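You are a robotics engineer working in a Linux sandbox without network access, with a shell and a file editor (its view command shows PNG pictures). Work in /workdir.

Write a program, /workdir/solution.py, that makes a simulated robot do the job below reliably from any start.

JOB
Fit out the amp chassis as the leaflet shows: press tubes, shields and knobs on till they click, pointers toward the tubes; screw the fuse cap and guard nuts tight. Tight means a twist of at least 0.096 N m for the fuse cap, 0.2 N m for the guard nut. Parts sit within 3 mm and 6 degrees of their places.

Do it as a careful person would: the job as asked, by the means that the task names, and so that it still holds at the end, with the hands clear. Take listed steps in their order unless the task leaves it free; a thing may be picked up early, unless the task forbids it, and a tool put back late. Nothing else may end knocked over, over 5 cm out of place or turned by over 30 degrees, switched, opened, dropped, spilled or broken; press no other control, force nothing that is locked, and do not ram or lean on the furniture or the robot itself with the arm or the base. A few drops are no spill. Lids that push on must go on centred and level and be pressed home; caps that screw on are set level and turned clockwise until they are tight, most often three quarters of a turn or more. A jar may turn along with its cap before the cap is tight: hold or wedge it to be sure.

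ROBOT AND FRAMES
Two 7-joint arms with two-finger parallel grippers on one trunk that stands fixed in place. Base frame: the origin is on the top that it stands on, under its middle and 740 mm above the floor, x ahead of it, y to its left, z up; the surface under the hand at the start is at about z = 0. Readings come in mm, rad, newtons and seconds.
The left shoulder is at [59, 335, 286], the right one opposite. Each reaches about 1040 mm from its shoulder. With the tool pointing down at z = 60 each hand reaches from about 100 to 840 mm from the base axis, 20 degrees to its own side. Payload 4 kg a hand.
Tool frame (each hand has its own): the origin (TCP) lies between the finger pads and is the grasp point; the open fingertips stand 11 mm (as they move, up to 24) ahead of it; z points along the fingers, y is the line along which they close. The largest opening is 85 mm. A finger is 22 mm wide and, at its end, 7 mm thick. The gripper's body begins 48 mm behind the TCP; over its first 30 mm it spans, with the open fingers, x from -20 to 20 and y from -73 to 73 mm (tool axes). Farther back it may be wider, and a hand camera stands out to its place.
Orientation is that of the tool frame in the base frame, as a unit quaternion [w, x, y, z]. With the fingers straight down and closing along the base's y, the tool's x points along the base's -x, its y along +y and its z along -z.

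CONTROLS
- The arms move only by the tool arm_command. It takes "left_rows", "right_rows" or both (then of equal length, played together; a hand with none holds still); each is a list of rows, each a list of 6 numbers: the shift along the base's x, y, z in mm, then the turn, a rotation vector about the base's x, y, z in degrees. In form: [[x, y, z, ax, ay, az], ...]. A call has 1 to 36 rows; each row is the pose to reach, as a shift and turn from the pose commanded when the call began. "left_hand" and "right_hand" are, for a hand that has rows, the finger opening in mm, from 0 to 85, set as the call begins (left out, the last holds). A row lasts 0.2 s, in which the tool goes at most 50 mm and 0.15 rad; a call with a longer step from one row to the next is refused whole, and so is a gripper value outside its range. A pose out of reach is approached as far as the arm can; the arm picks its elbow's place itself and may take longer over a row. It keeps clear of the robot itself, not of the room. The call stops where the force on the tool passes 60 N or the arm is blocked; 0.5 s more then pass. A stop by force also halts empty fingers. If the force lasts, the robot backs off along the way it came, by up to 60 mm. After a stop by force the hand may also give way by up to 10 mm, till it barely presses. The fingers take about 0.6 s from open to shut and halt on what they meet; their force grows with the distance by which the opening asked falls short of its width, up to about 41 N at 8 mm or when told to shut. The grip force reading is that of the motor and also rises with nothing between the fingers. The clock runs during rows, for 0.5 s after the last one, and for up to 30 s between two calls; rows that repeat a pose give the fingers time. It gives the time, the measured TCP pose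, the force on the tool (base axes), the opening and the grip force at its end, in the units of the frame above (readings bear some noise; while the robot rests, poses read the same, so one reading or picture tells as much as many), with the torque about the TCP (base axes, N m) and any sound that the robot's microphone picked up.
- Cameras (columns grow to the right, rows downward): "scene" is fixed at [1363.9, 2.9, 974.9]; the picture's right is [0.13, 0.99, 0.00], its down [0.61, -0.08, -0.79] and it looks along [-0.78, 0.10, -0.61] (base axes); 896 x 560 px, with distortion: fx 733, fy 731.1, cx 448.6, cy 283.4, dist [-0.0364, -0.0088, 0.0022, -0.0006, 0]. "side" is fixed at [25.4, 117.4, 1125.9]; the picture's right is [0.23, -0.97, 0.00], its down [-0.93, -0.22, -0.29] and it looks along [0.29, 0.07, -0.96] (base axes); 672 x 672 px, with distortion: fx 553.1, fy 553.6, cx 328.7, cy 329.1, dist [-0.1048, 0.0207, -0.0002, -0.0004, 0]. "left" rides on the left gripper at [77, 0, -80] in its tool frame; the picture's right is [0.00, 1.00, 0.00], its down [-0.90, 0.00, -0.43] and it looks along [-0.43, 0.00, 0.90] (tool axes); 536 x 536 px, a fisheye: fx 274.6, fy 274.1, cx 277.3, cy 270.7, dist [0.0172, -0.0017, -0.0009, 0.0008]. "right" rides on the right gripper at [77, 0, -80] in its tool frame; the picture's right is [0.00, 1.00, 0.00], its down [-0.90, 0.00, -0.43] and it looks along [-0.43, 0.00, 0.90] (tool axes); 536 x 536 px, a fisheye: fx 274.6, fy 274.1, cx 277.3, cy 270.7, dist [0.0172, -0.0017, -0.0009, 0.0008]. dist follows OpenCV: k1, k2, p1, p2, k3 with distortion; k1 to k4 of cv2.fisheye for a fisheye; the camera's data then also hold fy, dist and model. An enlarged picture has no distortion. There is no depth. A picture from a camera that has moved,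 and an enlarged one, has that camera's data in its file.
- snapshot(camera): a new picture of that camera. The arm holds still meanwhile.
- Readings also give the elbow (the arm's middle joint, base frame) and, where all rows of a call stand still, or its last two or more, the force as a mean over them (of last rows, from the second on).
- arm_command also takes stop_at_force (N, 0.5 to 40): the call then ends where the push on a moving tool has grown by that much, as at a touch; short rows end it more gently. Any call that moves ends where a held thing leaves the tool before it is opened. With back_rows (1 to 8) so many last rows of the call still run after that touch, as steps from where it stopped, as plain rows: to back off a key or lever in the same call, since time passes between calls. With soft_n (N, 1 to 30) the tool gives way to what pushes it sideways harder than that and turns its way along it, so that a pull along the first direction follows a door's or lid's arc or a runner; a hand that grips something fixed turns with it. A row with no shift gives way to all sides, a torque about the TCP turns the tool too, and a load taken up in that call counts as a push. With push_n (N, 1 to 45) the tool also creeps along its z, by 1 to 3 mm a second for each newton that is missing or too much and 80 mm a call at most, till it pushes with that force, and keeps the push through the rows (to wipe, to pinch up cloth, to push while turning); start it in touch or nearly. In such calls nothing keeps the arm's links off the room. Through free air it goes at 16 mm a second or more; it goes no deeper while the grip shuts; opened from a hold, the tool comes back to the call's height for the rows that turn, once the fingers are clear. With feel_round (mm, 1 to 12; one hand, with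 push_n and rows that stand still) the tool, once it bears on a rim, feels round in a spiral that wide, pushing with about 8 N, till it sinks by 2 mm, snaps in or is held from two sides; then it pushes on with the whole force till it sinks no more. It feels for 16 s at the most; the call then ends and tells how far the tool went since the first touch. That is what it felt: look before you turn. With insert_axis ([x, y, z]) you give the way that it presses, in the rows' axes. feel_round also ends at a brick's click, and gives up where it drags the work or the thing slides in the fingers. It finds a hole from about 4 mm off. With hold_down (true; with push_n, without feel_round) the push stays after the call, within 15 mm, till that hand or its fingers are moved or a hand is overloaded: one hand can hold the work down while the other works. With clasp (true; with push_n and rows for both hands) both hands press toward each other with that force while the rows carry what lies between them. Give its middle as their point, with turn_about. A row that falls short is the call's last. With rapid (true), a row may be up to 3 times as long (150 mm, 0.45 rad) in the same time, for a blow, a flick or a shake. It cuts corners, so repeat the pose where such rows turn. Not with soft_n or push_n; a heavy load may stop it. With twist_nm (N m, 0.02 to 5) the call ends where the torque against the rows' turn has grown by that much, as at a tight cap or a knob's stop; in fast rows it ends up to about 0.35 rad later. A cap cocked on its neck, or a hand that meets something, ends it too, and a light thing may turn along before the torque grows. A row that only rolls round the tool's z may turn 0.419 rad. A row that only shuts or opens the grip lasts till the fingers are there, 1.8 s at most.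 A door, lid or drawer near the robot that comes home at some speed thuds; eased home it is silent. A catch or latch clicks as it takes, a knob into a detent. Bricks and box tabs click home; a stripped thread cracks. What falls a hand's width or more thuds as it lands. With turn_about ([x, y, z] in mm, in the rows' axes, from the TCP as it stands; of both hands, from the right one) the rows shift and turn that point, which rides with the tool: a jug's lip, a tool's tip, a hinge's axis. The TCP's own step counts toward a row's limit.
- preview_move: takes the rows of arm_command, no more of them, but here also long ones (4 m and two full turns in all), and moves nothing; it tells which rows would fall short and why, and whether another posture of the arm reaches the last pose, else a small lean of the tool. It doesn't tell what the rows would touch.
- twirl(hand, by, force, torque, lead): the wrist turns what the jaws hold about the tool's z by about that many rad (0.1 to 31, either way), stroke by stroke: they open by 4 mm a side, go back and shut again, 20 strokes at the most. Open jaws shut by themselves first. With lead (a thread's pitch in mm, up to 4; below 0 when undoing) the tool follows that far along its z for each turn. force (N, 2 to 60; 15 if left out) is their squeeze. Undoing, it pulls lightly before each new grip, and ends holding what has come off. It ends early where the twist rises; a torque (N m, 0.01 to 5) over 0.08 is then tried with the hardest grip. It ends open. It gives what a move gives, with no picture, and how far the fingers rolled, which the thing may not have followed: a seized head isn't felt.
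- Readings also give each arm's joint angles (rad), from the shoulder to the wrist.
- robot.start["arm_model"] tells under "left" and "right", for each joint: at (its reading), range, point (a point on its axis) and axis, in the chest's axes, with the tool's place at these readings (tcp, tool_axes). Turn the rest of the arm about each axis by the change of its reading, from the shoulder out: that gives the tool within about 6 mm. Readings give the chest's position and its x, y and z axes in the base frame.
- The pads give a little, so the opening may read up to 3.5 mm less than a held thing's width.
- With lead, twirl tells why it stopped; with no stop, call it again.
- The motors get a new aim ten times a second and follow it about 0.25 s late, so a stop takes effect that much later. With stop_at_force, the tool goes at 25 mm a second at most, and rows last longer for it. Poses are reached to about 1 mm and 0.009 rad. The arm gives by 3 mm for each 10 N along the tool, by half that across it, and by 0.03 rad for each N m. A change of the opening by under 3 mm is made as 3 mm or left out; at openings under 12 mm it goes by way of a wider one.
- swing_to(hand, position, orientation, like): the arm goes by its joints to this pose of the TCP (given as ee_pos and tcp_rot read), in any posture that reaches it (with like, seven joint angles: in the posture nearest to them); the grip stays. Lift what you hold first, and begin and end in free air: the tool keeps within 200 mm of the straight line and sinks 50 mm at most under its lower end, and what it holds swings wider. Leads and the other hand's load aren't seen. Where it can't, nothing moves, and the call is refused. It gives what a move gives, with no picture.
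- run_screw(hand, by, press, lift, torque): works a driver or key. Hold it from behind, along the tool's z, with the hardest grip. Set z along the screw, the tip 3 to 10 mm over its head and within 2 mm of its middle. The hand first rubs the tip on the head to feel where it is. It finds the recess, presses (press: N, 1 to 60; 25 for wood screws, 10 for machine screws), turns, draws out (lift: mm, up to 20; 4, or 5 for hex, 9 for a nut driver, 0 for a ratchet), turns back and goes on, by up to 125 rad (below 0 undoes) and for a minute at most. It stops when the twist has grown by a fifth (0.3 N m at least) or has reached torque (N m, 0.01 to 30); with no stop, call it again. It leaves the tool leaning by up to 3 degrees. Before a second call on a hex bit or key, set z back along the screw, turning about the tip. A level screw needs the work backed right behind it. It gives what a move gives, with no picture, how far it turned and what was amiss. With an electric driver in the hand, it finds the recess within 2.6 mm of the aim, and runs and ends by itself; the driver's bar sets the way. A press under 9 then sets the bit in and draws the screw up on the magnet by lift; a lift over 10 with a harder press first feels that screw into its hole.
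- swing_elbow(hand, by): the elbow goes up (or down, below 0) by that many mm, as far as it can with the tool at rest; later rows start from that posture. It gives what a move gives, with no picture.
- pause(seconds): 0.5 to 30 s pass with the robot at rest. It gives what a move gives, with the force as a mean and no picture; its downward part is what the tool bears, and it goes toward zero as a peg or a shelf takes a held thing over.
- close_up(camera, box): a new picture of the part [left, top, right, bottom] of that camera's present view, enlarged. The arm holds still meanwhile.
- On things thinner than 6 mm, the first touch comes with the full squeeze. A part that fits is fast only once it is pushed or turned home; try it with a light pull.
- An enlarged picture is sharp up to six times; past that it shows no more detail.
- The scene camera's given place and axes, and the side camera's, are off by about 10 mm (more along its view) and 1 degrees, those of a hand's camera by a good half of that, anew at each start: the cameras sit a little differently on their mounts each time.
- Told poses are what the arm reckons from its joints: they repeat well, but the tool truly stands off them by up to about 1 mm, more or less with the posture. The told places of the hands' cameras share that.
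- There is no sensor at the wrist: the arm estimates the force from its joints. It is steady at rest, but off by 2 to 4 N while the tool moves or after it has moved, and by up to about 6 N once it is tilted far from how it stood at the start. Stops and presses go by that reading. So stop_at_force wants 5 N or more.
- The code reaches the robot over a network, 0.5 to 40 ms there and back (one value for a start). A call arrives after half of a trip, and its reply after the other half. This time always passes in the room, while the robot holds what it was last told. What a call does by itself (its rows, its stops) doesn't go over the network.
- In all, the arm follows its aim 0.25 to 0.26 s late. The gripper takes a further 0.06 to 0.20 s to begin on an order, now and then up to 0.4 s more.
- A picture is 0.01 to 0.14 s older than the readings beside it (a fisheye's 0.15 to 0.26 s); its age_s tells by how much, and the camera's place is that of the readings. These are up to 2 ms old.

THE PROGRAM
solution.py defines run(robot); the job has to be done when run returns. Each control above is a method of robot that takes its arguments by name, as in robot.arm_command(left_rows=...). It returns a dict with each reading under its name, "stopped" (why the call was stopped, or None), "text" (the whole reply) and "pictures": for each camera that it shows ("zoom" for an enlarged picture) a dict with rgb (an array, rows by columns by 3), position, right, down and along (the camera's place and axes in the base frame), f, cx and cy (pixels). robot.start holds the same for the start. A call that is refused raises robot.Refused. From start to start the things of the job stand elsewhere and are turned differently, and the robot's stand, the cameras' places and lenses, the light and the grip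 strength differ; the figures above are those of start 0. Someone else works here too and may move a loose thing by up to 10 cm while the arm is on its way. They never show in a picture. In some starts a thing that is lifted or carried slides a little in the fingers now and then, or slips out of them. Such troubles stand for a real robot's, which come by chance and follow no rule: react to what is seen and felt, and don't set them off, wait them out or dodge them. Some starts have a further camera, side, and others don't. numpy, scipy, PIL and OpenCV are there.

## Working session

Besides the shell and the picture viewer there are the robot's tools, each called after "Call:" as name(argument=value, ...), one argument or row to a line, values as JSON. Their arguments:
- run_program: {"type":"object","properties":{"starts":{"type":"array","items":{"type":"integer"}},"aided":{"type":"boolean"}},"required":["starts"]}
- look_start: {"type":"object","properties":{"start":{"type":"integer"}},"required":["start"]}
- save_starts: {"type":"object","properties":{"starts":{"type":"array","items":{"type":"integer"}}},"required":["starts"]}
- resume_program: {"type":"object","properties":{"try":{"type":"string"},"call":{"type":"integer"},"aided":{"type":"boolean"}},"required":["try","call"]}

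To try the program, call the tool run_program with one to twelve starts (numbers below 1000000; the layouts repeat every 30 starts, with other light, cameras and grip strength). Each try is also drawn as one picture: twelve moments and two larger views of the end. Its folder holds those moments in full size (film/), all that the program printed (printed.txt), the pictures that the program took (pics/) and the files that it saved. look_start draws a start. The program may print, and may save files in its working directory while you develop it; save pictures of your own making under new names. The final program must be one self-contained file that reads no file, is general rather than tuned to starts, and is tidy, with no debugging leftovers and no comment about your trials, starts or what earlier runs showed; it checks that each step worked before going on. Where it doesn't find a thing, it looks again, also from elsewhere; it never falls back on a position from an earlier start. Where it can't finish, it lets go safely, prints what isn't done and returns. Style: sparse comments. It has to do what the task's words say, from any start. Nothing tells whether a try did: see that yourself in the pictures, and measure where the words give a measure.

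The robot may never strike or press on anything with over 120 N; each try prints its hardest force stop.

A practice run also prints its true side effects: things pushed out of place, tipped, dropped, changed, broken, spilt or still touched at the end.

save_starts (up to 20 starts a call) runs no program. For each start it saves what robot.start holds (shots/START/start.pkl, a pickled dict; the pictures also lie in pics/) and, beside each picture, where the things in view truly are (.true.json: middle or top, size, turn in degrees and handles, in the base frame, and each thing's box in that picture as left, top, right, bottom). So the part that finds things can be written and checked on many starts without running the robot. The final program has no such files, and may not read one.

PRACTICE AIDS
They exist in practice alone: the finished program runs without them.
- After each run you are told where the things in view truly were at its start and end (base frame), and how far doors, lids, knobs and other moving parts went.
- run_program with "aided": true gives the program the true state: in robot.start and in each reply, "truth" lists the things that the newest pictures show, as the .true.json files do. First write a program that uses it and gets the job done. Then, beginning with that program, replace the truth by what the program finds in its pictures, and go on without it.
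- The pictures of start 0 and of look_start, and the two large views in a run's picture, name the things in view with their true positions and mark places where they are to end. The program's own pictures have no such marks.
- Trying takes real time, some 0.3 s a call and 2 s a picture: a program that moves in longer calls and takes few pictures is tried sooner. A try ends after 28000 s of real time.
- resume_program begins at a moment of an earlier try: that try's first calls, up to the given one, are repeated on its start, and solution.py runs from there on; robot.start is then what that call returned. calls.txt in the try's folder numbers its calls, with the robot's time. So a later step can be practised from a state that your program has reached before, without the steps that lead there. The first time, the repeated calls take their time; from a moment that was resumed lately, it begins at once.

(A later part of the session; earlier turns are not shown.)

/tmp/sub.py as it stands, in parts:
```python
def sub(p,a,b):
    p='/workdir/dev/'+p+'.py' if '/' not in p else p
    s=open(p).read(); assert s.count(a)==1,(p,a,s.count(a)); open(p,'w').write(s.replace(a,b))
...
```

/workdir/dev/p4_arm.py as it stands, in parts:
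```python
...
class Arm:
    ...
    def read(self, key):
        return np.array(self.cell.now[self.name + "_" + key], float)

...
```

```bash
cd /workdir && cat dev/p6_plan.py dev/p7_job.py
```

```text
# ---------------------------------------------------------------- plans

# In the leaflet's order: places on the chassis, then heights of the part's foot: when it is home, where it rests before
# it is pressed or screwed, where it may catch on a ledge, and from where it is lowered; last, the tool's greatest slant.
Seat = collections.namedtuple("Seat", "places home rest ledge over slant")
SEATS = {"power tube": Seat(OCTALS[1::-1], 55.5, 56.5, 66, 84, 62), "rectifier": Seat(OCTALS[2:], 55.5, 56.5, 66, 84, 62),
         "guard": Seat(OCTALS[1:2], 54.5, 54.5, 68, 175, 0), "guard nut": Seat(STUDS, 56.5, 62.5, 74, 90, 15),
         "preamp tube": Seat(COLLARS, 55.5, 56.5, 66, 88, 62), "shield": Seat(COLLARS, 55, 56, 70, 130, 62),
         "fuse": Seat([HOLDER], 57, 57, 72, 90, 62), "fuse cap": Seat([HOLDER], 68.5, 71.5, 76, 100, 30),
         "knob": Seat(SHAFTS, 58.5, 59.5, 69, 86, 30)}
THREADS = {"guard nut": (0.22, 10), "fuse cap": (0.14, 4)}  # twist when tight, and mm of squeeze

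# Where the pads may close: lowest and highest point along the axis, width, cost, and turns about the axis.
BANDS = {"power tube": [(39, 80, 29.5, 0, [0]), (14, 36, 32.6, 1, [0])],
         "rectifier": [(52, 78, 37.6, 0, [0]), (14, 37, 32.6, 1, [0])],
         "preamp tube": [(9, 47, 21, 0, [0])], "shield": [(16, 60, 31.5, 0, [0]), (1, 18, 32, 2, [0])], "guard nut": [(7, 13, 25, 0, [0])],
         "fuse cap": [(4, 23, 24.4, 0, [0])], "fuse": [(18, 32, 6, 0, [0])], "guard": [(99, 115, 46, 0, [90])],
         "knob": [(11, 21, 11.2, 0, [0, 180]), (0, 9, 23, 2, [0, 25, -25, 180, 155, 205]), (9, 21, 32, 2, [90, 270])]}

# A hold is a part's pose in the tool frame.
Hold = collections.namedtuple("Hold", "pose width slant cost")
Grasp = collections.namedtuple("Grasp", "cost hold tool opening")
Plan = collections.namedtuple("Plan", "cost arm part grasp goal")


class Goal:
    """The poses of a part that will do, and how far it is lowered to them."""

    def __init__(self, poses, rise=30, slant=180, screwed=False):
        self.poses, self.rise, self.slant, self.screwed, self.costs = poses, rise, slant, screwed, {}

    def rolled(self, T, degrees):
        """The pose turned clockwise about the upright through the goal."""
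        middle = self.poses[0, :3, 3]
        return frame(middle, turn(UP, -degrees)) @ frame(-middle) @ T


def backed(T, by):
    return T @ frame((0, 0, -by))


def lifted(T, by):
    return frame((0, 0, by)) @ T


def tilt(T):
    return angle(T[..., :3, 2], -UP)


def spins(step):
    return np.array([flat_frame(0, 0, yaw) for yaw in range(0, 360, step)])


def symmetries(kind):
    return spins({"knob": 360, "guard": 180, "guard nut": 6}.get(kind, 15))


def hand_gap(poses, width, things):
    """The least gap between the gripper and the things, for each tool pose."""
    balls = hand_balls(round(min(width, 85)))
    return clearance(balls[:, :3] @ poses[..., :3, :3].swapaxes(-1, -2) + poses[..., None, :3, 3], balls[:, 3], things, 8)


@functools.cache
def holds(kind):
    """Ways to hold a part: by its sides, with the tool at a slant to its axis, or by its ends."""
    out, part = [], Thing(kind, np.eye(4))
    slants = [0] + [s * k for k in (15, 30, 38, 45, 52, 60, 75, 90, 110, 135, 165) for s in (-1, 1)] * (kind != "guard")
    for low, high, width, extra, turns in BANDS[kind]:
        heights, end = np.linspace(low, high, 30), tip(width)
        levels = np.linspace(low + 4, high - 4, int((high - low) / 14) + 2 - (high - low < 11))
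        for slant, depth, level, yaw in itertools.product(slants, (3.5, 7, 13), levels, turns):
            R = turn((0, 1, 0), slant) @ DOWN @ turn(UP, yaw)
            T = frame(vec(0, 0, end - depth) - R @ (3 * (kind == "knob" and yaw % 180 == 90), 0, level), R)
            x, _, z = apply(T, heights[:, None] * UP).T
            touch = heights[(np.abs(x) < 10) & (z < end - 1.5) & (z > end - 36)]
            if len(touch) and np.ptp(touch) > min(11, 0.55 * (high - low)):
                short = 1 - min(1, np.ptp(touch) / min(24, high - low))
                uneven = abs(touch.mean() - part.high[2] * 0.6) / 40 + min(abs(slant), 30) / (15 if kind in SMALL else 60)
                out.append(Hold(T, width, abs(slant), extra + 2 * short + uneven))
    if part.high[2] < 70:
        for depth, aside, yaw in itertools.product((4, 8, 14), (0, -4, 4, -8, 8), range(0, 360, 45) if kind == "knob" else (0, 7.5)):
            R = turn((1, 0, 0), 90) @ turn(UP, yaw)
            T = frame(vec(aside, 0, tip(part.high[2]) - depth) - R @ part.middle, R)
            out.append(Hold(T, part.high[2], 180, 2.5 + abs(aside) / 6 + 3 / depth))
    return [hold for hold in out if hand_gap(inv(hold.pose)[None], hold.width + 1, [part])[0] > -1.2]


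def grasps(part, things):
    """Tool poses that hold the part and keep clear of the things, the best first."""
    pose = part.pose if part.kind in ("knob", "guard") else axis_frame(part.pose[:3, 3], part.axis)
    turned, out = pose @ symmetries(part.kind), []
    for width, group in itertools.groupby(holds(part.kind), lambda hold: hold.width):
        group = list(group)
        T = turned @ np.array([inv(hold.pose) for hold in group])[:, None]
        which, _ = keep = np.nonzero((tilt(T) < 57) & (np.abs(T[..., 2, 1]) < 0.55) & (backed(T, -tip(width))[..., 2, 3] > 1))
        T = T[keep]
        shut = hand_gap(T, width, things)
        which, T, shut = which[shut > 1], T[shut > 1], shut[shut > 1]
        for margin, extra in ((14, 0), (6, 0.8)):
            gap = np.minimum(shut, hand_gap(T, width + margin, things))
            cost = extra + 0.5 * np.maximum(0, 4 - gap) + 2 * np.abs(T[:, 2, 1]) + tilt(T) / 80
            out += [Grasp(c + group[k].cost, group[k], t, width + margin) for c, k, t, g in zip(cost, which, T, gap) if g > 1]
            which, T, shut = which[gap < 3], T[gap < 3], shut[gap < 3]
    return sorted(out, key=lambda grasp: grasp.cost)


def picking(arm, grasp, things):
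    """The posture from which the arm makes the grasp, and its cost."""
    T = grasp.tool
    q, cost = arm.posture([backed(T, 60), T, lifted(T, 70)], things)
    for move, width in ((backed, grasp.opening), (lifted, grasp.hold.width)):
        if q is None or hand_gap(np.array([move(T, by) for by in (6, 15, 30, 45, 60)]), width, things).min() < 0.8:
            return None, np.inf
    return q, cost


def placing(arm, hold, goal, things, least=1.5):
    """The cost, tool pose and first posture with which the arm best lowers a held part to the goal and lets go."""
    T = goal.poses @ inv(hold.pose)
    cost = tilt(T) / 80 + angle(goal.poses[:, :3, 2], goal.poses[0, :3, 2]) / 10
    room = np.where((tilt(T) < 68) & arm.kin.spans(T), 8.0, -9)
    moves = [(lifted, goal.rise * k / 4) for k in range(5)] + [(backed, 25), (backed, 60)]
    for move, by in moves + [(goal.rolled, 20), (goal.rolled, -20)] * goal.screwed:
        if (ok := room > least).any():
            room[ok] = np.minimum(room[ok], hand_gap(move(T[ok], by), hold.width + 8, things))
    cost, options = cost + 0.3 * (8 - room), []
    for k in [k for k in np.argsort(cost) if room[k] > least][:24]:
        after = [goal.rolled(T[k], by) for by in (25, 0, -25)] if goal.screwed else [backed(T[k], 60)]
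        q, effort = arm.posture([lifted(T[k], goal.rise), T[k], *after], things)
        options.append((cost[k] + effort, T[k], q))
    return min(options, key=lambda option: option[0], default=(np.inf, None, None))


def best_plan(arms, part, options, goal, things, enough=12):
    """The arm and the grasp that best take the part to the goal, or None."""
    plans, tries = [], collections.Counter()
    for grasp, arm in itertools.product(options, arms):
        hold, key = grasp.hold, (arm, id(grasp.hold))
        if hold.slant > goal.slant or tries[key] > 24 or goal.costs.get(key) == np.inf or not arm.kin.spans(grasp.tool):
            continue
        if tilt(goal.poses @ inv(hold.pose)).min() > 68:
            continue
        tries[key] += 1
        cost = picking(arm, grasp, things + arm.other.aside)[1]
        if cost < np.inf and key not in goal.costs:
            goal.costs[key] = placing(arm, hold, goal, things + arm.other.aside)[0]
        if cost + goal.costs.get(key, 0) < np.inf:
            plans.append(Plan(grasp.cost + 0.6 * (cost + goal.costs[key]), arm, part, grasp, goal))
        if len(plans) == enough or tries.total() > (120 if plans else 800):
            break
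    return min(plans, key=lambda plan: plan.cost, default=None)


def free_spots(near, radius, arms, things):
    """Flat and open places on the table or the felt: some near a point, then some within easy reach of both arms."""
    x, y = next(t for t in things if t.kind == "chassis").pose[:2, 3]
    P = np.array(list(itertools.product(np.arange(130, x + 260, 20), np.arange(y - 480, y + 481, 20), (0, 8))))
    probe = np.vstack([ring(radius * s, 12) for s in (0.3, 0.65, 1)])
    for height, wanted in ((3, 1), (-1.5, -1)):
        gap = np.min([t.distance(P[:, None] + probe + height * UP, 5) for t in things], 0)
        P = P[(wanted * gap > 1).all(1)]
    room = np.min([t.distance(P + 110 * UP, 120) for t in things], 0)
    strain = np.array([np.maximum(0, np.abs(norm(P - arm.kin.shoulder * (1, 1, 0)) - 440) - 130) / 40 for arm in arms])
    spots = []
    for cost, count in ((norm(P - near) / 150 + strain.min(0), 3), (norm(P - near) / 400 + 2 * strain.max(0), 6)):
        for p in P[np.argsort(cost - room / 20)]:
            spots += [p] * (len(spots) < count and all(norm(p - other) > 90 for other in spots))
    return spots


def rests(part, arms, things):
    """Goals for putting a part down: standing if it can stand, else lying, best with its top toward a shoulder."""
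    length, radius = part.high[2], part.high[1]
    spots = free_spots(part.middle, max(length / 2, radius) + 22, arms, things)
    # A squat part rights itself when it is let go at a lean.
    leans = [frame((0, 0, 4.5), turn(axis, 20)) for axis in ring(1, 4)] * (part.kind in SMALL)
    if part.kind in STANDING:
        yield from (Goal(np.vstack([frame(p) @ spins(15) @ lean for lean in (np.eye(4), *leans)])) for p in spots)
    for aside, (x, y, z) in itertools.product((0, 50, -50, 100, -100), spots * (part.kind != "guard")):
        heading = np.degrees(np.arctan2(335 * np.sign(y) - y, 59 - x)) + aside
        yield Goal(flat_frame(x, y, heading, z) @ frame((-length / 2, 0, radius), turn((0, 1, 0), 90)) @ spins(15))


def pushes(part, way, length):
    """First tool poses and strokes with which shut fingers move the part: from behind, or rolling it by its top."""
    skin, across = apply(part.pose, part.skin()), np.cross(UP, way)
    rear = skin[skin @ way < (skin @ way).min() + 4].mean(0)
    rear += way * ((skin - rear) @ way).min()
    leans = (0, 14, -14, 28, -28)
    for lean, pitch, aside, yaw in itertools.product(leans, leans, (0, 5, -5, 10, -10), (0, 90, 180, 270)):
        room = 17 if yaw % 180 else 14
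        point = vec(*rear[:2], max(rear[2] - 5, 3) + np.hypot(lean, pitch) / 5) - room * way + aside * across
        T = tool_frame(point, turn(way, lean) @ turn(across, pitch) @ -UP, turn(UP, yaw) @ way)
        yield abs(aside) / 4 + np.hypot(lean, pitch) / 24, backed(T, tip(0)), way * (length + room - 11), False
    if length < 20 and abs(part.axis[2]) < 0.2 and abs(part.axis @ way) < 0.3:
        for lean, facing in itertools.product(leans, (1, -1)):
            T = tool_frame(part.middle + UP * (part.high[1] + 2.5 + abs(lean) / 8) - 8 * way, turn(way, lean) @ -UP, facing * across)
            yield 1.5 + abs(lean) / 24, backed(T, tip(0)), 2 * length * way, True


def best_push(arms, part, things, yielding=()):
    """An arm, its first posture, and a push that takes the part to where it can be grasped."""
    skin, firm = apply(part.pose, part.skin()), [t for t in things if t not in yielding]
    wall = min((t for t in firm if t.kind != "table"), key=lambda t: t.distance(skin).min())
    lines = [part.axis, np.cross(part.axis, UP)] if part.axis[2] < 0.5 else []
    lines += [w for w in wall.pose[:3, :2].T if all(4 < angle(w, line) < 176 for line in lines)]
    for length, line, sense in itertools.product((15, 30, 50, 75, 105, 140), lines, (1, -1)):
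        way, steps = sense * unit(line * (1, 1, 0)), np.linspace(0, 1, length // 8 + 2)
        swept = skin + length * steps[:, None, None] * way
        hit = [t for t in things if t.distance(swept).min() < min(t.distance(skin).min(), 0) - 2]
        if any(t in firm for t in hit):
            continue
        costs, starts, strokes, rolls = map(np.array, zip(*pushes(part, way, length)))
        room = np.full(len(starts), 4.0)
        for by, s, near in [(by, 0, [part, *things]) for by in (0, 10, 25, 45)] + [(0, s, firm) for s in steps]:
            T = backed(starts, by)
            T[:, :3, 3] += s * strokes
            room[room > 1] = np.minimum(room[room > 1], hand_gap(T[room > 1], 0, near))
        order = [k for k in np.argsort(costs - room) if room[k] > 1][:40]
        staying = [t for t in things if t not in hit]
        after = grasps(Thing(part.kind, shifted(part.pose, length * way)), staying)[:60] if order else []
        if sum(picking(arm, grasp, staying + arm.other.aside)[1] < np.inf for grasp in after for arm in arms) < 4:
            continue
        for k, arm in itertools.product(order, arms):
            end = shifted(starts[k], strokes[k])
            q = arm.posture([backed(starts[k], 60), starts[k], end, backed(end, 60)], things + arm.other.aside)[0]
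            if q is not None:
                return arm, q, starts[k], strokes[k], rolls[k]
    return None


# ---------------------------------------------------------------- the cell

FIXTURES = ("tube tray", "parts tray", "cable tray", "bin", "leaflet")
SURE = 0.4


class Cell:
    """The robot's readings and what is known of the things round it."""

    def __init__(self, robot):
        self.robot, self.now, self.clicked = robot, dict(robot.start), False
        self.fixed = {kind: Thing(kind, np.eye(4)) for kind in ("table", "room", "trunk", "unseen")}
        self.loose, self.done, self.rng = [], [], np.random.default_rng(0)
        self.arms = [Arm(self, name) for name in HANDS]

    def call(self, name, **arguments):
        try:
            reply = getattr(self.robot, name)(**arguments)
        except self.robot.Refused as refusal:
            raise Trouble(f"{name} was refused: {refusal}") from None
        self.now.update(reply)
        self.clicked |= bool(re.search("heard:.*(snap|click)", reply["text"]))
        return reply

    @property
    def chassis(self):
        return self.fixed["chassis"]

    def seated(self, kind, place):
        return Thing(kind, self.chassis.pose @ frame((*place, SEATS[kind].home)))

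    @property
    def things(self):
        return [*self.fixed.values(), *self.loose, *(arm.column for arm in self.arms), *(self.seated(*step) for step in self.done)]

    def besides(self, part):
        return [thing for thing in self.things if thing is not part]

    def make_way(self, arm):
        for other in self.arms:
            if other is not arm and norm(other.q - other.parked) > 0.15:
                other.travel(other.parked)

    def arm_near(self, point):
        return self.arms[int(point[1] < 0)]

    def survey(self):
        """Find the chassis, set both cameras true by it, and find everything else."""
        arms, views = sorted(self.arms, key=lambda arm: abs(arm.pose[1, 3])), []
        for _ in range(3):
            views += arms[0].look([(290, y, 50) for y in (-110, 0, 110)], 370, views, 180)
            chassis = find_flat("chassis", views)
            if chassis and fit(chassis, views, FLAT, reaches=(25, 18, 12, 8, 5), arm=arms[0]).sureness > 0.3:
                break
        else:
            raise Trouble("the chassis is not to be seen")
        self.fixed["chassis"], views = chassis, []
        for arm in arms:
            self.calibrate(arm, arm is arms[0])
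            views += self.sweep(arm)
        for kind in FIXTURES:
            self.fixed[kind] = fit(find_flat(kind, views), views, FLAT, reaches=(20, 12, 8, 5, 4))
        del self.fixed["unseen"]
        self.take_in(views)

    def calibrate(self, arm, first):
        targets = apply(self.chassis.pose, [(0, 90, 60), (-40, 0, 60), (20, 90, 60), (-50, -70, 60)] * 2)
        seen = Thing("chassis", self.chassis.pose)
        fit(seen, arm.look(targets, 250), vec(9, 9, 9, 1e-5, 1e-5, 1), reaches=(22, 16, 12, 8, 5, 4, 3, 3), arm=arm)
        if first:
            self.chassis.pose = lifted(seen.pose, -seen.pose[2, 3])
        arm.shift += self.chassis.pose[:3, 3] - seen.pose[:3, 3]

    def sweep(self, arm, earlier=()):
        x, y = self.chassis.pose[:2, 3]
        places = [(-150, 60), (20, 20), (150, 150), (160, 330), (120, 480), (0, 500), (-160, 470), (0, 330), (-170, 250), (0, 230)]
        return arm.look([(max(x + a, 130), y + arm.side * b, 10) for a, b in places], 380, earlier, 180)

    def take_in(self, views, near=None):
        """Bring the list of loose parts up to date with the views, everywhere or near a point."""
        seated, fixed, fresh = [self.seated(*step) for step in self.done], list(self.fixed.values()), []
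        for part in sorted((p for kind in PARTS for p in find_parts(kind, views, fixed)), key=lambda part: -part.sureness):
            if clearance(part.middle[None, None], 0, fixed)[0] > -2 and not any(same_place(part, t) for t in seated + fresh):
                fresh.append(part)
        kept = [part for part in self.loose if near is not None and norm(part.middle - near) > 70]
        self.loose = kept + [part for part in fresh if not any(same_place(part, t) for t in kept)]

    def inspect(self, point, distance=200):
        views = self.arm_near(point).look([point] * 3, distance)
        self.take_in(views, point)
        return views

    def find(self, kind):
        """A loose part of the kind, seen from close by."""
        earlier = []
        for _ in range(6):
            parts = sorted((part for part in self.loose if part.kind == kind), key=lambda part: -part.sureness)
            parts = parts[:PARTS[kind] - sum(step[0] == kind for step in self.done)]
            if not parts:
                earlier = [view for arm in self.arms for view in self.sweep(arm, earlier)]
                self.take_in(earlier)
                continue
            if part := self.closer(max(parts, key=lambda part: part.middle[2])):
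                return part
        raise Trouble(f"no {kind} is to be found")

    def closer(self, part):
        self.inspect(part.middle, 300 if part.kind == "guard" else 200)
        seen = [p for p in self.loose if p.kind == part.kind and p.sureness > SURE and norm(p.middle - part.middle) < 50]
        return min(seen, key=lambda p: norm(p.middle - part.middle), default=None)


def same_place(a, b):
    if a.kind == b.kind == "guard":
        return True
    return min(a.distance(b.middle[None])[0], b.distance(a.middle[None])[0]) < 2


# ---------------------------------------------------------------- handling

def pick(cell, plan):
    arm, part, grasp, hold = plan.arm, plan.part, plan.grasp, plan.grasp.hold
    cell.make_way(arm)
    arm.grip(grasp.opening)
    arm.travel(picking(arm, grasp, arm.obstacles(part))[0])
    before = part.pose
    view = arm.picture(part.middle, {"guard": 180, **dict.fromkeys(SMALL, 80)}.get(part.kind, 130))
    fit(part, [view.suited(part.kind)], vec(0.3, 0.3, 0.01, 1e-4, 1e-4, 0.005), reaches=(5, 4, 3))
    if part.sureness < 0.25 or norm(part.pose[:3, 3] - before[:3, 3]) > 6:
        raise Trouble(f"the {part.kind} is not where it was")
    tool = part.pose @ inv(before) @ grasp.tool
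    arm.line(backed(tool, 45))
    for _ in range(2):
        if norm(arm.pose[:3, 3] - tool[:3, 3]) > 0.5:
            arm.line(tool, step=3, stop_at_force=7)
    off = inv(arm.pose) @ tool
    if norm(off[:3, 3]) < 2:
        arm.grip(hold.width - 10)
    if norm(off[:3, 3]) >= 2 or abs(arm.width - hold.width) > 3:
        let_go(arm, grasp.opening)
        raise Trouble(f"the fingers missed the {part.kind}")
    cell.loose.remove(part)
    arm.held, arm.gripped = part, arm.width
    arm.in_hand = frame(off[:3, 3] * (1, 0, 1), turn(rotvec(off[:3, :3]) * (0, 1, 0))) @ hold.pose
    if arm.line(lifted(arm.pose, 70), step=5, stop_at_force=25)["stopped"]:
        raise Trouble(f"the {part.kind} does not come up")


def let_go(arm, opening=None):
    arm.held = None
    arm.grip(opening or arm.width + 9)
    arm.line(backed(arm.pose, 60), step=10)


def bring(arm, goal):
    """Carry the held part to above the goal; its pose at the goal."""
    _, tool, q = placing(arm, Hold(arm.in_hand, arm.gripped, 0, 0), goal, arm.obstacles(), 0.3)
    arm.travel(q)
    return tool @ arm.in_hand


def put_down(cell, arm, goal):
    part, pose = arm.held, bring(arm, goal)
    arm.line(lifted(pose, 15) @ inv(arm.in_hand))
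    arm.sink(pose[2, 3] - 3)
    part.pose = arm.load
    cell.loose.append(part)
    let_go(arm)


def push(cell, part, yielding=()):
    """Shove the part to where it can be grasped; whether there was a way."""
    if not (found := best_push(cell.arms, part, cell.besides(part), yielding)):
        return False
    arm, q, start, stroke, rolls = found
    cell.make_way(arm)
    arm.grip(0)
    arm.travel(q)
    arm.line(backed(start, 45))
    stopped = arm.line(lifted(start, -6 * rolls), step=3, stop_at_force=6)["stopped"]
    if rolls:
        arm.line(shifted(arm.pose, stroke), step=3, push_n=5)
    elif not stopped:
        arm.line(shifted(start, stroke), step=4, stop_at_force=9)
    part.pose = shifted(part.pose, (arm.pose[:3, 3] - start[:3, 3]) * (1, 1, 0) / (1 + rolls))
    arm.line(backed(shifted(arm.pose, -2 * (not rolls) * unit(stroke)), 60), step=10)
    return True


def relocate(cell, part, goal=None):
    """Put the part somewhere else, and so that it can go on from there to the goal if there is one."""
    things = cell.besides(part)
    options = grasps(part, things)
    for rest in rests(part, cell.arms, things) if options else ():
        plan = best_plan(cell.arms, part, options, rest, things, 6)
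        if plan and (goal is None or leads_on(cell, Thing(part.kind, rest.poses[0]), goal, things)):
            pick(cell, plan)
            put_down(cell, plan.arm, rest)
            return True
    return False


def make_room(cell, part, goal):
    if relocate(cell, part, goal) or push(cell, part):
        return
    skin = apply(part.pose, part.skin())
    for other in sorted((t for t in cell.loose if t is not part), key=lambda t: t.distance(skin).min())[:3]:
        if other.distance(skin).min() < 70 and (other := cell.closer(other)) and (relocate(cell, other) or push(cell, other)):
            return
    if not (part := cell.closer(part)) or not push(cell, part, cell.loose):
        raise Trouble("there is no way to take the next part")


def leads_on(cell, part, goal, things):
    if part.axis[2] < 0.5 and goal.slant < 45:
        goal = next(rests(part, cell.arms, things))
    return best_plan(cell.arms, part, grasps(part, things), goal, things, 1)


def recover(cell):
    """After trouble, put down what a hand holds, or look for it if it has slipped out."""
    for arm in cell.arms:
        if arm.held and arm.width < arm.gripped - 3:
            below, arm.held = arm.load[:3, 3] * (1, 1, 0) + 40 * UP, None
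            arm.line(lifted(arm.pose, 40), stop_at_force=10)
            cell.inspect(below, 320)
        elif arm.held:
            arm.line(lifted(arm.pose, 40), stop_at_force=10)
            arm.held.pose, hold = arm.load, Hold(arm.in_hand, arm.gripped, 0, 0)
            for rest in rests(arm.held, cell.arms, cell.things):
                if placing(arm, hold, rest, arm.obstacles())[0] < np.inf:
                    return put_down(cell, arm, rest)


# ---------------------------------------------------------------- fitting

def insert(cell, arm, kind, goal):
    """Lower the held part into its seat."""
    seat, pose = SEATS[kind], bring(arm, goal)
    arm.settle(lifted(pose, goal.rise) @ inv(arm.in_hand))
    arm.picture(arm.load[:3, 3], 150)
    cell.clicked, caught = False, (seat.ledge - seat.rest) / 2 + 2.5
    if arm.sink(seat.rest - 2.5) > caught:
        arm.command([[0] * 6] * 3, push_n=10, feel_round=4, insert_axis=[0, 0, -1])
        if arm.sink(seat.rest - 2.5) > caught:
            arm.line(lifted(arm.pose, goal.rise - 30), stop_at_force=15)
            raise Trouble(f"the {kind} does not go into its seat")


def press_on_top(cell, arm, part):
    hold = Hold(frame((0, 0, tip(0) + part.high[2] + 2), DOWN), 0, 0, 0)
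    arm.grip(0)
    _, tool, q = placing(arm, hold, Goal(part.pose @ spins(15), 20), arm.obstacles())
    cell.loose.append(part)
    try:
        arm.travel(q)
    finally:
        cell.loose.remove(part)
    arm.line(lifted(tool, -4), step=2, stop_at_force=6)
    arm.press(46)
    arm.line(backed(arm.pose, 60))


def screw(arm, kind):
    """Run the part down stroke by stroke, till two strokes in a row meet the full twist at once."""
    seat, (twist, squeeze), width, middle = SEATS[kind], THREADS[kind], arm.gripped, arm.pose
    things, rolled, ends = arm.obstacles(), Goal(arm.load[None]).rolled, []
    for way in (-5, 5):
        end, q = 3 * way, arm.q
        while abs(end) < (75 if tilt(middle) < 5 else 40):
            pose = rolled(lifted(middle, seat.home - seat.rest), end + way)
            q, reached = arm.kin.track(q, pose)
            if not reached or arm.kin.slack(q) < 0.1 or hand_gap(pose[None], width + 9, things)[0] < 1:
                break
            end += way
        ends.append(end)

    def roll(low, high, drop, **options):
        angles = np.linspace(low, high, int(abs(high - low) / (16 if tilt(middle) < 5 else 8)) + 2)[1:]
        return arm.through([rolled(lifted(middle, -drop), by) for by in angles], **options)["stopped"]

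    arm.held, at, turned, full, stops = None, 0, 0.0, 360 * (seat.rest - seat.home), 0
    while turned < 1.5 * full + 360 and stops < 2 and arm.width > width - 3:
        drop = min(turned, full) / 360
        roll(at, ends[0], drop, width=width + 9)
        stopped = roll(*ends, drop, width=width - squeeze, twist_nm=twist)
        at = wrap(yaw_of(middle) - yaw_of(arm.pose))
        turned, stops = turned + at - ends[0], stops + 1 if stopped and at - ends[0] < 30 else 0
        if stopped:
            roll(at, at := min(at + 22, ends[1]), drop)
    let_go(arm, width + 9)
    if stops < 2:
        raise Trouble(f"the {kind} does not get tight")


def fasten(cell, arm, home):
    kind = home.kind
    if kind in THREADS:
        return screw(arm, kind)
    clicks = kind not in ("guard", "fuse")
    if clicks:
        arm.press(30)
    let_go(arm)
    if clicks and not cell.clicked:
        press_on_top(cell, arm, home)
    if clicks and not cell.clicked:
        raise Trouble(f"the {kind} does not click")


def install(cell, kind, place):
    seat = SEATS[kind]
    part = cell.find(kind)
    home, things = cell.seated(kind, place), cell.besides(part)
    goal = Goal(home.pose @ symmetries(kind), seat.over - seat.home, seat.slant, kind in THREADS)
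    if plan := best_plan(cell.arms, part, grasps(part, things), goal, things):
        pick(cell, plan)
        insert(cell, plan.arm, kind, goal)
        fasten(cell, plan.arm, home)
        plan.arm.picture(home.middle, 150)
        cell.done.append((kind, place))
    else:
        make_room(cell, part, goal)


def run(robot):
    cell = Cell(robot)
    steps = [(kind, place) for kind, seat in SEATS.items() for place in seat.places]
    try:
        cell.survey()
        for step in steps:
            for _ in range(9):
                try:
                    recover(cell)
                    install(cell, *step)
                except Trouble as trouble:
                    print(trouble)
                if step in cell.done:
                    break
            else:
                break
        recover(cell)
        cell.make_way(None)
    except Trouble as trouble:
        print(trouble)
    missing = [kind for kind, place in steps if (kind, place) not in cell.done]
    print("Not done: " + ", ".join(missing) if missing else "All parts are fitted.")
```

```bash
cd /workdir && cat dev/patch.py dev/build.py dev/dry.py dev/fake.py /tmp/sub.py
```

```text
import os,pickle,time,builtins,traceback,sys
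np.set_printoptions(precision=1,suppress=True,linewidth=200)
_NAME={'power tube':'power tube','rectifier tube':'rectifier','preamp tube':'preamp tube','tube shield':'shield','guard nut':'guard nut','fuse cap':'fuse cap','fuse':'fuse','pointer knob':'knob','tube guard':'guard'}
class D: cell=None; shots=[]; n=0; truth=[]; f=None; extra=True; cpu=0; last=None
def log(*a):
    if D.f is None: D.f=open('log.txt','w'); os.makedirs('im',exist_ok=True)
    builtins.print(f"{D.n} {D.cell.now['t']:.0f}" if D.cell else '',*a,file=D.f,flush=True)
def print(*a):
    log('!!',*a)
    if str(a[0]).startswith(('Not','All')): builtins.print(*a,D.cell.now['t'])
def versus(kind,T):
    c=apply(T,(3*(kind=='knob'),0,Thing(kind,T).high[2]/2)); L=[t for t in D.truth if _NAME.get(t['name'])==kind]; own=f'{c} t{angle(T[:3,2],UP):.1f}'
    if not L: return own
    t=min(L,key=lambda t:norm(c-t['centre'])); d=c-t['centre']
    if kind=='knob' and norm(d)>20: return own
    return own+f" err{d} dt{angle(T[:3,2],UP)-t['tilt']:.1f}"+(f" dyaw{(yaw_of(T)-t['yaw'])%180-90:.1f}" if kind in('knob','guard') else '')
_call=Cell.call
def call(s,name,**k):
    D.cell=s; cpu=time.process_time()-D.cpu
    try: r=_call(s,name,**k)
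    except Trouble: log('REFUSED',name,k); raise
    D.n+=1; D.truth=r.get('truth',D.truth); D.last=r; h=k.get('hand') or ('left' if 'left_rows' in k else 'right' if 'right_rows' in k else None)
    if h:
        arm=s.arms[HANDS.index(h)]; who=[f.name for f in traceback.extract_stack()[-8:-1] if f.name not in('call','command','line','swing','follow','travel','w')][-2:]
        note=[l[:150] for l in r['text'].split('\n') if l.startswith(('heard','stopped','fingers','felt','feel','note','since'))]
        log('  ',name[:5],h[0],*who,arm.pose[:3,3],'F',arm.read('force'),f"Mz{arm.read('ft_torque')[2]:.2f} w{arm.width}",*note,'| '+versus(arm.held.kind,arm.load) if arm.held else '',f'cpu{cpu:.0f}' if cpu>3 else '')
        if k.get('feel_round') or name=='twirl': log('TEXT',[l for l in r['text'].split('\n') if not l.startswith(('left_','right_','t:','chest'))])
    D.cpu=time.process_time()
    return r
Cell.call=call
def keep(z,**k):
    c=D.cell; cv2.imwrite(f'im/{len(D.shots)}.jpg',z['rgb'][...,::-1],[cv2.IMWRITE_JPEG_QUALITY,96,cv2.IMWRITE_JPEG_SAMPLING_FACTOR,cv2.IMWRITE_JPEG_SAMPLING_FACTOR_444])
    D.shots.append(dict(k,f=z['f'],c=vec(z['cx'],z['cy'])-.5,call=D.n,t=c.now['t'],truth=D.truth,loose=[(p.kind,p.pose,getattr(p,'sureness',0)) for p in c.loose],done=list(c.done),held=[(a.held.kind,a.load,a.name) for a in c.arms if a.held],arms=[(a.pose,a.width,a.q) for a in c.arms]))
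    if len(D.shots)%10==0: dump()
def dump():
    c=D.cell; pickle.dump(dict(shots=D.shots,fixed={k:t.pose for k,t in c.fixed.items()},mount={a.name:a.mount for a in c.arms},shift={a.name:a.shift for a in c.arms}),open('shots.pkl','wb'))
_picture=Arm.picture
def picture(s,target,half=135):
    v=_picture(s,target,half); tag=[f.name for f in traceback.extract_stack()[-6:-1] if f.name not in('look','w','picture')][-1]
    keep(D.last['pictures']['zoom'],hand=s.name,tool=shifted(v.tool,-s.shift),w=s.width,tag=tag,target=np.array(target)); log('   pic',len(D.shots)-1,tag)
    return v
Arm.picture=picture
def scene(target,tag,half=70):
    S=D.cell.robot.start['pictures']['scene']; R=np.column_stack([S['right'],S['down'],S['along']]); X=(target+20*UP-S['position'])@R; u,v=(X[:2]/X[2]*S['f']+(S['cx'],S['cy'])).astype(int).tolist()
    z=D.cell.call('close_up',camera='scene',box=[u-half,v-half,u+half,v+half])['pictures']['zoom']
    keep(z,hand='scene',tool=frame(z['position'],Rotation.from_matrix(np.column_stack([z['right'],z['down'],z['along']])).as_matrix()),w=85,tag=tag,target=np.array(target))
def wrapped(owner,name,before=None,after=None):
    f=owner[name] if isinstance(owner,dict) else getattr(owner,name)
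    def w(*a,**k):
        if before: before(*a,**k)
        r=f(*a,**k)
        if after: after(r,*a,**k)
        return r
    owner.__setitem__(name,w) if isinstance(owner,dict) else setattr(owner,name,w)
G=globals()
wrapped(G,'install',lambda c,k,p:log('== install',k,p))
wrapped(G,'relocate',lambda c,p,g=None:log('== relocate',p.kind),lambda r,*a:log('== relocated',r))
wrapped(G,'best_push',None,lambda r,a,p,*t:log('== push',p.kind,r and (r[0].name,r[2][:3,3],r[3],r[4])))
wrapped(G,'pick',lambda c,p:log(f'== pick {p.arm.name} slant{p.grasp.hold.slant} w{p.grasp.hold.width} open{p.grasp.opening} tilt{tilt(p.grasp.tool):.0f} cost{p.cost:.1f} hold',p.grasp.hold.pose[:3,3]))
wrapped(Cell,'closer',None,lambda r,c,p:log('== closer',p.kind,p.middle,'->',r and f'{versus(r.kind,r.pose)} s{r.sureness:.2f}'))
wrapped(Cell,'survey',None,lambda r,c:log('== survey',c.chassis.pose[:2,3],yaw_of(c.chassis.pose),[a.shift for a in c.arms],*[f'\n     {p.kind} {versus(p.kind,p.pose)} s{p.sureness:.2f}' for p in c.loose]))
_run=run
def run(robot):
    try: _run(robot)
    except Exception: log(traceback.format_exc()); builtins.print(traceback.format_exc()[-600:])
    finally:
        if D.cell: dump()
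        for t in D.truth: log('END',t['name'],t['centre'],t['tilt'],t['yaw'])
# build.py net q [dev|final] [extra patch files]
import sys,pickle,lzma,base64,io,textwrap; sys.path.insert(0,'/workdir/dev')
from nn import *
def quant(w,q):
    step=np.float32(w.std()/q*(.25 if w.size<3000 else 1)); step=max(step,np.float32(abs(w).max()/127)); return np.clip(np.round(w/step),-127,127),step
net,q,mode=sys.argv[1],float(sys.argv[2]),sys.argv[3]; P=pickle.load(open(net,'rb')); b=io.BytesIO()
for i in range(0,len(P),2):
    k,step=quant(P[i],q); b.write(np.r_[step,P[i+1]].astype('<f4').tobytes()); b.write(np.round(base(i,k)).astype('i1').tobytes())
blob=base64.b85encode(lzma.compress(b.getvalue(),filters=[dict(id=lzma.FILTER_LZMA2,preset=9,lc=0,lp=0,pb=0)])).decode()
src='"""Fit out the amp chassis: tubes, guard and nuts, shields, fuse and cap, knobs."""\n\n'+''.join(open(f'/workdir/dev/{p}.py').read() for p in('p1_core','p2_cam','p3_world','p5_sight','p4_arm','p6_plan','p7_job'))
src+='\n\n# The network\'s weights, packed.\nWEIGHTS = """\n'+'\n'.join(blob[i:i+128] for i in range(0,len(blob),128))+'\n"""\n'
if mode!='final':
    for f in ['patch.py']+sys.argv[4:]: src+='\n'+open('/workdir/dev/'+f).read()
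open('/workdir/solution.py','w').write(src); print(len(blob),len(src))
# plan-level dry run on the labelled layouts: dry.py layouts...
import os,sys,glob,pickle,time,traceback; os.environ['OPENBLAS_NUM_THREADS']='1'; sys.path.insert(0,'/workdir/dev')
for _p in ('p1_core','p2_cam','p3_world','p5_sight','p4_arm','p6_plan','p7_job','fake'): exec(compile(open(f'/workdir/dev/{_p}.py').read(),_p,'exec'))
np.set_printoptions(precision=0,suppress=True,linewidth=170)
SC=pickle.load(open('/workdir/dev/scenes.pkl','rb')); RUNS=sorted(SC,key=lambda d:int(d.split('start')[1])%30); V=os.environ.get('V')
class FakeView:
    def __init__(s,rgb,f,c,tool,mount,*a): s.tool=tool; s.eye=(tool@mount)[:3,3]
    def suited(s,k): return s
View=FakeView
def fit(t,*a,**k): t.sureness=1; return t
def survey(c):
    for t in L:
        if t['kind'] not in PARTS: c.fixed[t['kind']]=Thing(t['kind'],t['pose'])
        elif t['span'][0]==0:
            T=t['pose'] if t['pose'] is not None else axis_frame(t['c'],turn((0,1,0),t['tilt'])@UP)@frame((0,0,-Thing(t['kind'],np.eye(4)).high[2]/2))
            c.loose.append(fit(Thing(t['kind'],T)))
    del c.fixed['unseen']
Cell.survey=survey; Cell.take_in=lambda *a:None
_grip=Arm.grip
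def grip(s,w):
    _grip(s,w)
    if sys._getframe(1).f_code.co_name=='pick' and w<sys._getframe(1).f_locals['hold'].width: s.cell.now[s.name+'_width']=s.cell.robot.now[s.name+'_width']=w+10
Arm.grip=grip
def press(s,most): s.cell.clicked=True
Arm.press=press
def sink(s,h): s.line(lifted(s.pose,h+2.8-s.load[2,3])); return 2.5
Arm.sink=sink
def screw(arm,kind): arm.cell.robot.now['t']+=150; let_go(arm)
def wrapped(name,f):
    g=globals()[name]
    def w(*a,**k): t0=time.process_time(); f(*a,**k); return g(*a,**k)
    globals()[name]=w
ev=[]
_bp=best_push
def best_push(a,p,t,y=()):
    r=_bp(a,p,t,y)
    if r: ev.append(f'{"ROLL" if r[4] else "PUSH"}{"!"*bool(y)} {p.kind} {norm(r[3]):.0f}')
    return r
wrapped('put_down',lambda c,arm,g:ev.append(f'PUT {arm.held.kind} t{angle(arm.held.axis,UP):.0f}>{angle(g.poses[0,:3,2],UP):.0f}'+(f' {arm.held.middle} > {g.poses[0][:3,3]}' if V else '')))
if V: wrapped('pick',lambda c,p:ev.append(f'\n {p.part.kind} {p.arm.name} s{p.grasp.hold.slant} w{p.grasp.hold.width} c{p.cost:.1f}'))
_route=Arm.route
def route(s,goal):
    w=_route(s,goal)
    if w is None and V:
        T=s.obstacles(); ev.append(f"noroute {s.name} {sys._getframe(2).f_code.co_name} {s.pose[:3,3]}>{s.kin.forward(goal)[0][7]} dq{np.degrees(goal-s.q)}"+' '.join(f"{t.kind}{g}" for t in T if (g:=s.gap(np.array([s.q,goal]),[t])).min()<12))
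    return w
Arm.route=route
_print=print
def print(*a):
    if not str(a[0]).startswith('All'): ev.append('!! '+str(a[0])[:70])
    if str(a[0]).startswith('there is no way'):
        f=a[0].__traceback__.tb_next.tb_frame.f_locals; c=f['cell']; pickle.dump(dict(part=(f['part'].kind,f['part'].pose),loose=[(t.kind,t.pose) for t in c.loose],done=c.done,step=(f['kind'],f['place'])),open(f'/tmp/stuck{n}.pkl','wb')); raise KeyError('stuck')
for n in map(int,sys.argv[1:]):
    L=SC[RUNS[n]]; r=Fake(n); t0=time.process_time(); ev.clear()
    try: run(r)
    except KeyError: pass
    except Exception: ev.append(traceback.format_exc()[-700:])
    _print(n,f"robot {r.now['t']:.0f} cpu {time.process_time()-t0:.0f}",'; '.join(k+(f' x{m}' if (m:=len(list(g)))>1 else '') for k,g in itertools.groupby(ev)),flush=True)

def restore(n):
    global L
    L=SC[RUNS[n]]; c=Cell(Fake(n)); c.survey(); S=pickle.load(open(f'/tmp/stuck{n}.pkl','rb')); c.loose=[fit(Thing(*t)) for t in S['loose']]; c.done=S['done']; part=min(c.loose,key=lambda t:norm(t.pose-S['part'][1]).sum())
    kind,place=S['step']; seat=SEATS[kind]; home=c.seated(kind,place)
    return c,part,Goal(home.pose@symmetries(kind),seat.over-seat.home,seat.slant,kind in THREADS)
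def topview(c,part,R=220,s=1.5):
    g=np.arange(-R,R,1/s); P=np.dstack([*np.meshgrid(g,g,indexing='ij'),np.zeros((len(g),len(g)))])*-1+part.middle*(1,1,0); im=np.zeros(P.shape,'u1')
    for z in (2,6,12,20,28,40,52,70,100,140,200):
        for t in c.things: im[t.distance(P+z*UP,1)<0]=(0,0,255) if t is part else (0,200,255) if t in c.loose else [60+min(z*2,190)]*3
    e=-(apply(part.pose,(0,0,part.high[2]))-part.middle)[:2]*s+R*s; cv2.circle(im,(int(e[1]),int(e[0])),3,(255,255,255),-1)
    return im
# kinematic stand-in robot for dry runs
import pickle,json,sys,time
class Fake:
    class Refused(Exception): pass
    def __init__(s,n):
        from truth import truth
        s.start=pickle.load(open(f'/workdir/shots/{n}/start.pkl','rb')); s.start['truth']=truth(n); s.now={k:v for k,v in s.start.items() if k!='pictures'}
        s.kin={h:Kinematics(s.start['arm_model'][h],vec(*s.start['chest position'])) for h in HANDS}; s.n=0
    def setq(s,h,q):
        P,_,R=s.kin[h].forward(q); *x,w=Rotation.from_matrix(R).as_quat()
        s.now.update({h+'_joint angles':q,h+'_ee_pos':P[7],h+'_tcp_rot':[w,*x]})
    def T(s,h):
        w,*x=s.now[h+'_tcp_rot']; return frame(s.now[h+'_ee_pos'],Rotation.from_quat([*x,w]).as_matrix())
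    def reply(s,dt): s.now['t']+=dt; s.n+=1; return dict(s.now,stopped=None,text='')
    def swing_to(s,hand,position,orientation,like):
        d=np.abs(np.array(like)-s.now[hand+'_joint angles']).max(); s.setq(hand,np.array(like)); return s.reply(d/.35+.7)
    def arm_command(s,**k):
        for h in HANDS:
            if h+'_hand' in k: s.now[h+'_width']=k[h+'_hand']
            if h+'_rows' in k:
                T=s.T(h); q=np.array(s.now[h+'_joint angles']); n=len(k[h+'_rows'])
                for r in k[h+'_rows']: q=s.kin[h].track(q,frame(T[:3,3]+r[:3],turn(np.radians(r[3:]))@T[:3,:3]))[0]
                s.setq(h,q)
        return s.reply(.5+.2*n)
    def close_up(s,camera,box):
        C=s.T(camera)@MOUNT
        return dict(s.reply(0),pictures={'zoom':dict(rgb=np.zeros((536,536,3),'u1'),position=C[:3,3],right=C[:3,0],down=C[:3,1],along=C[:3,2],f=440,cx=268,cy=268)})
def sub(p,a,b):
    p='/workdir/dev/'+p+'.py' if '/' not in p else p
    s=open(p).read(); assert s.count(a)==1,(p,a,s.count(a)); open(p,'w').write(s.replace(a,b))
def span(p,a,b,new):
    p='/workdir/dev/'+p+'.py' if '/' not in p else p
    s=open(p).read(); assert s.count(a)==1,(p,a,s.count(a)); i=s.index(a); j=s.index(b,i+1) if b else len(s); open(p,'w').write(s[:i]+new+s[j:])
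```

```bash
cd /workdir && cp /tmp/sub.py dev/sub.py && python3 - <<'E'
exec(open('/tmp/sub.py').read())
sub('p7_job','SURE = 0.4','SURE = 0.3')
E
python3 dev/build.py net2.pkl 8 dev && python3 -c "import solution"
```

```text
79150 157151
```

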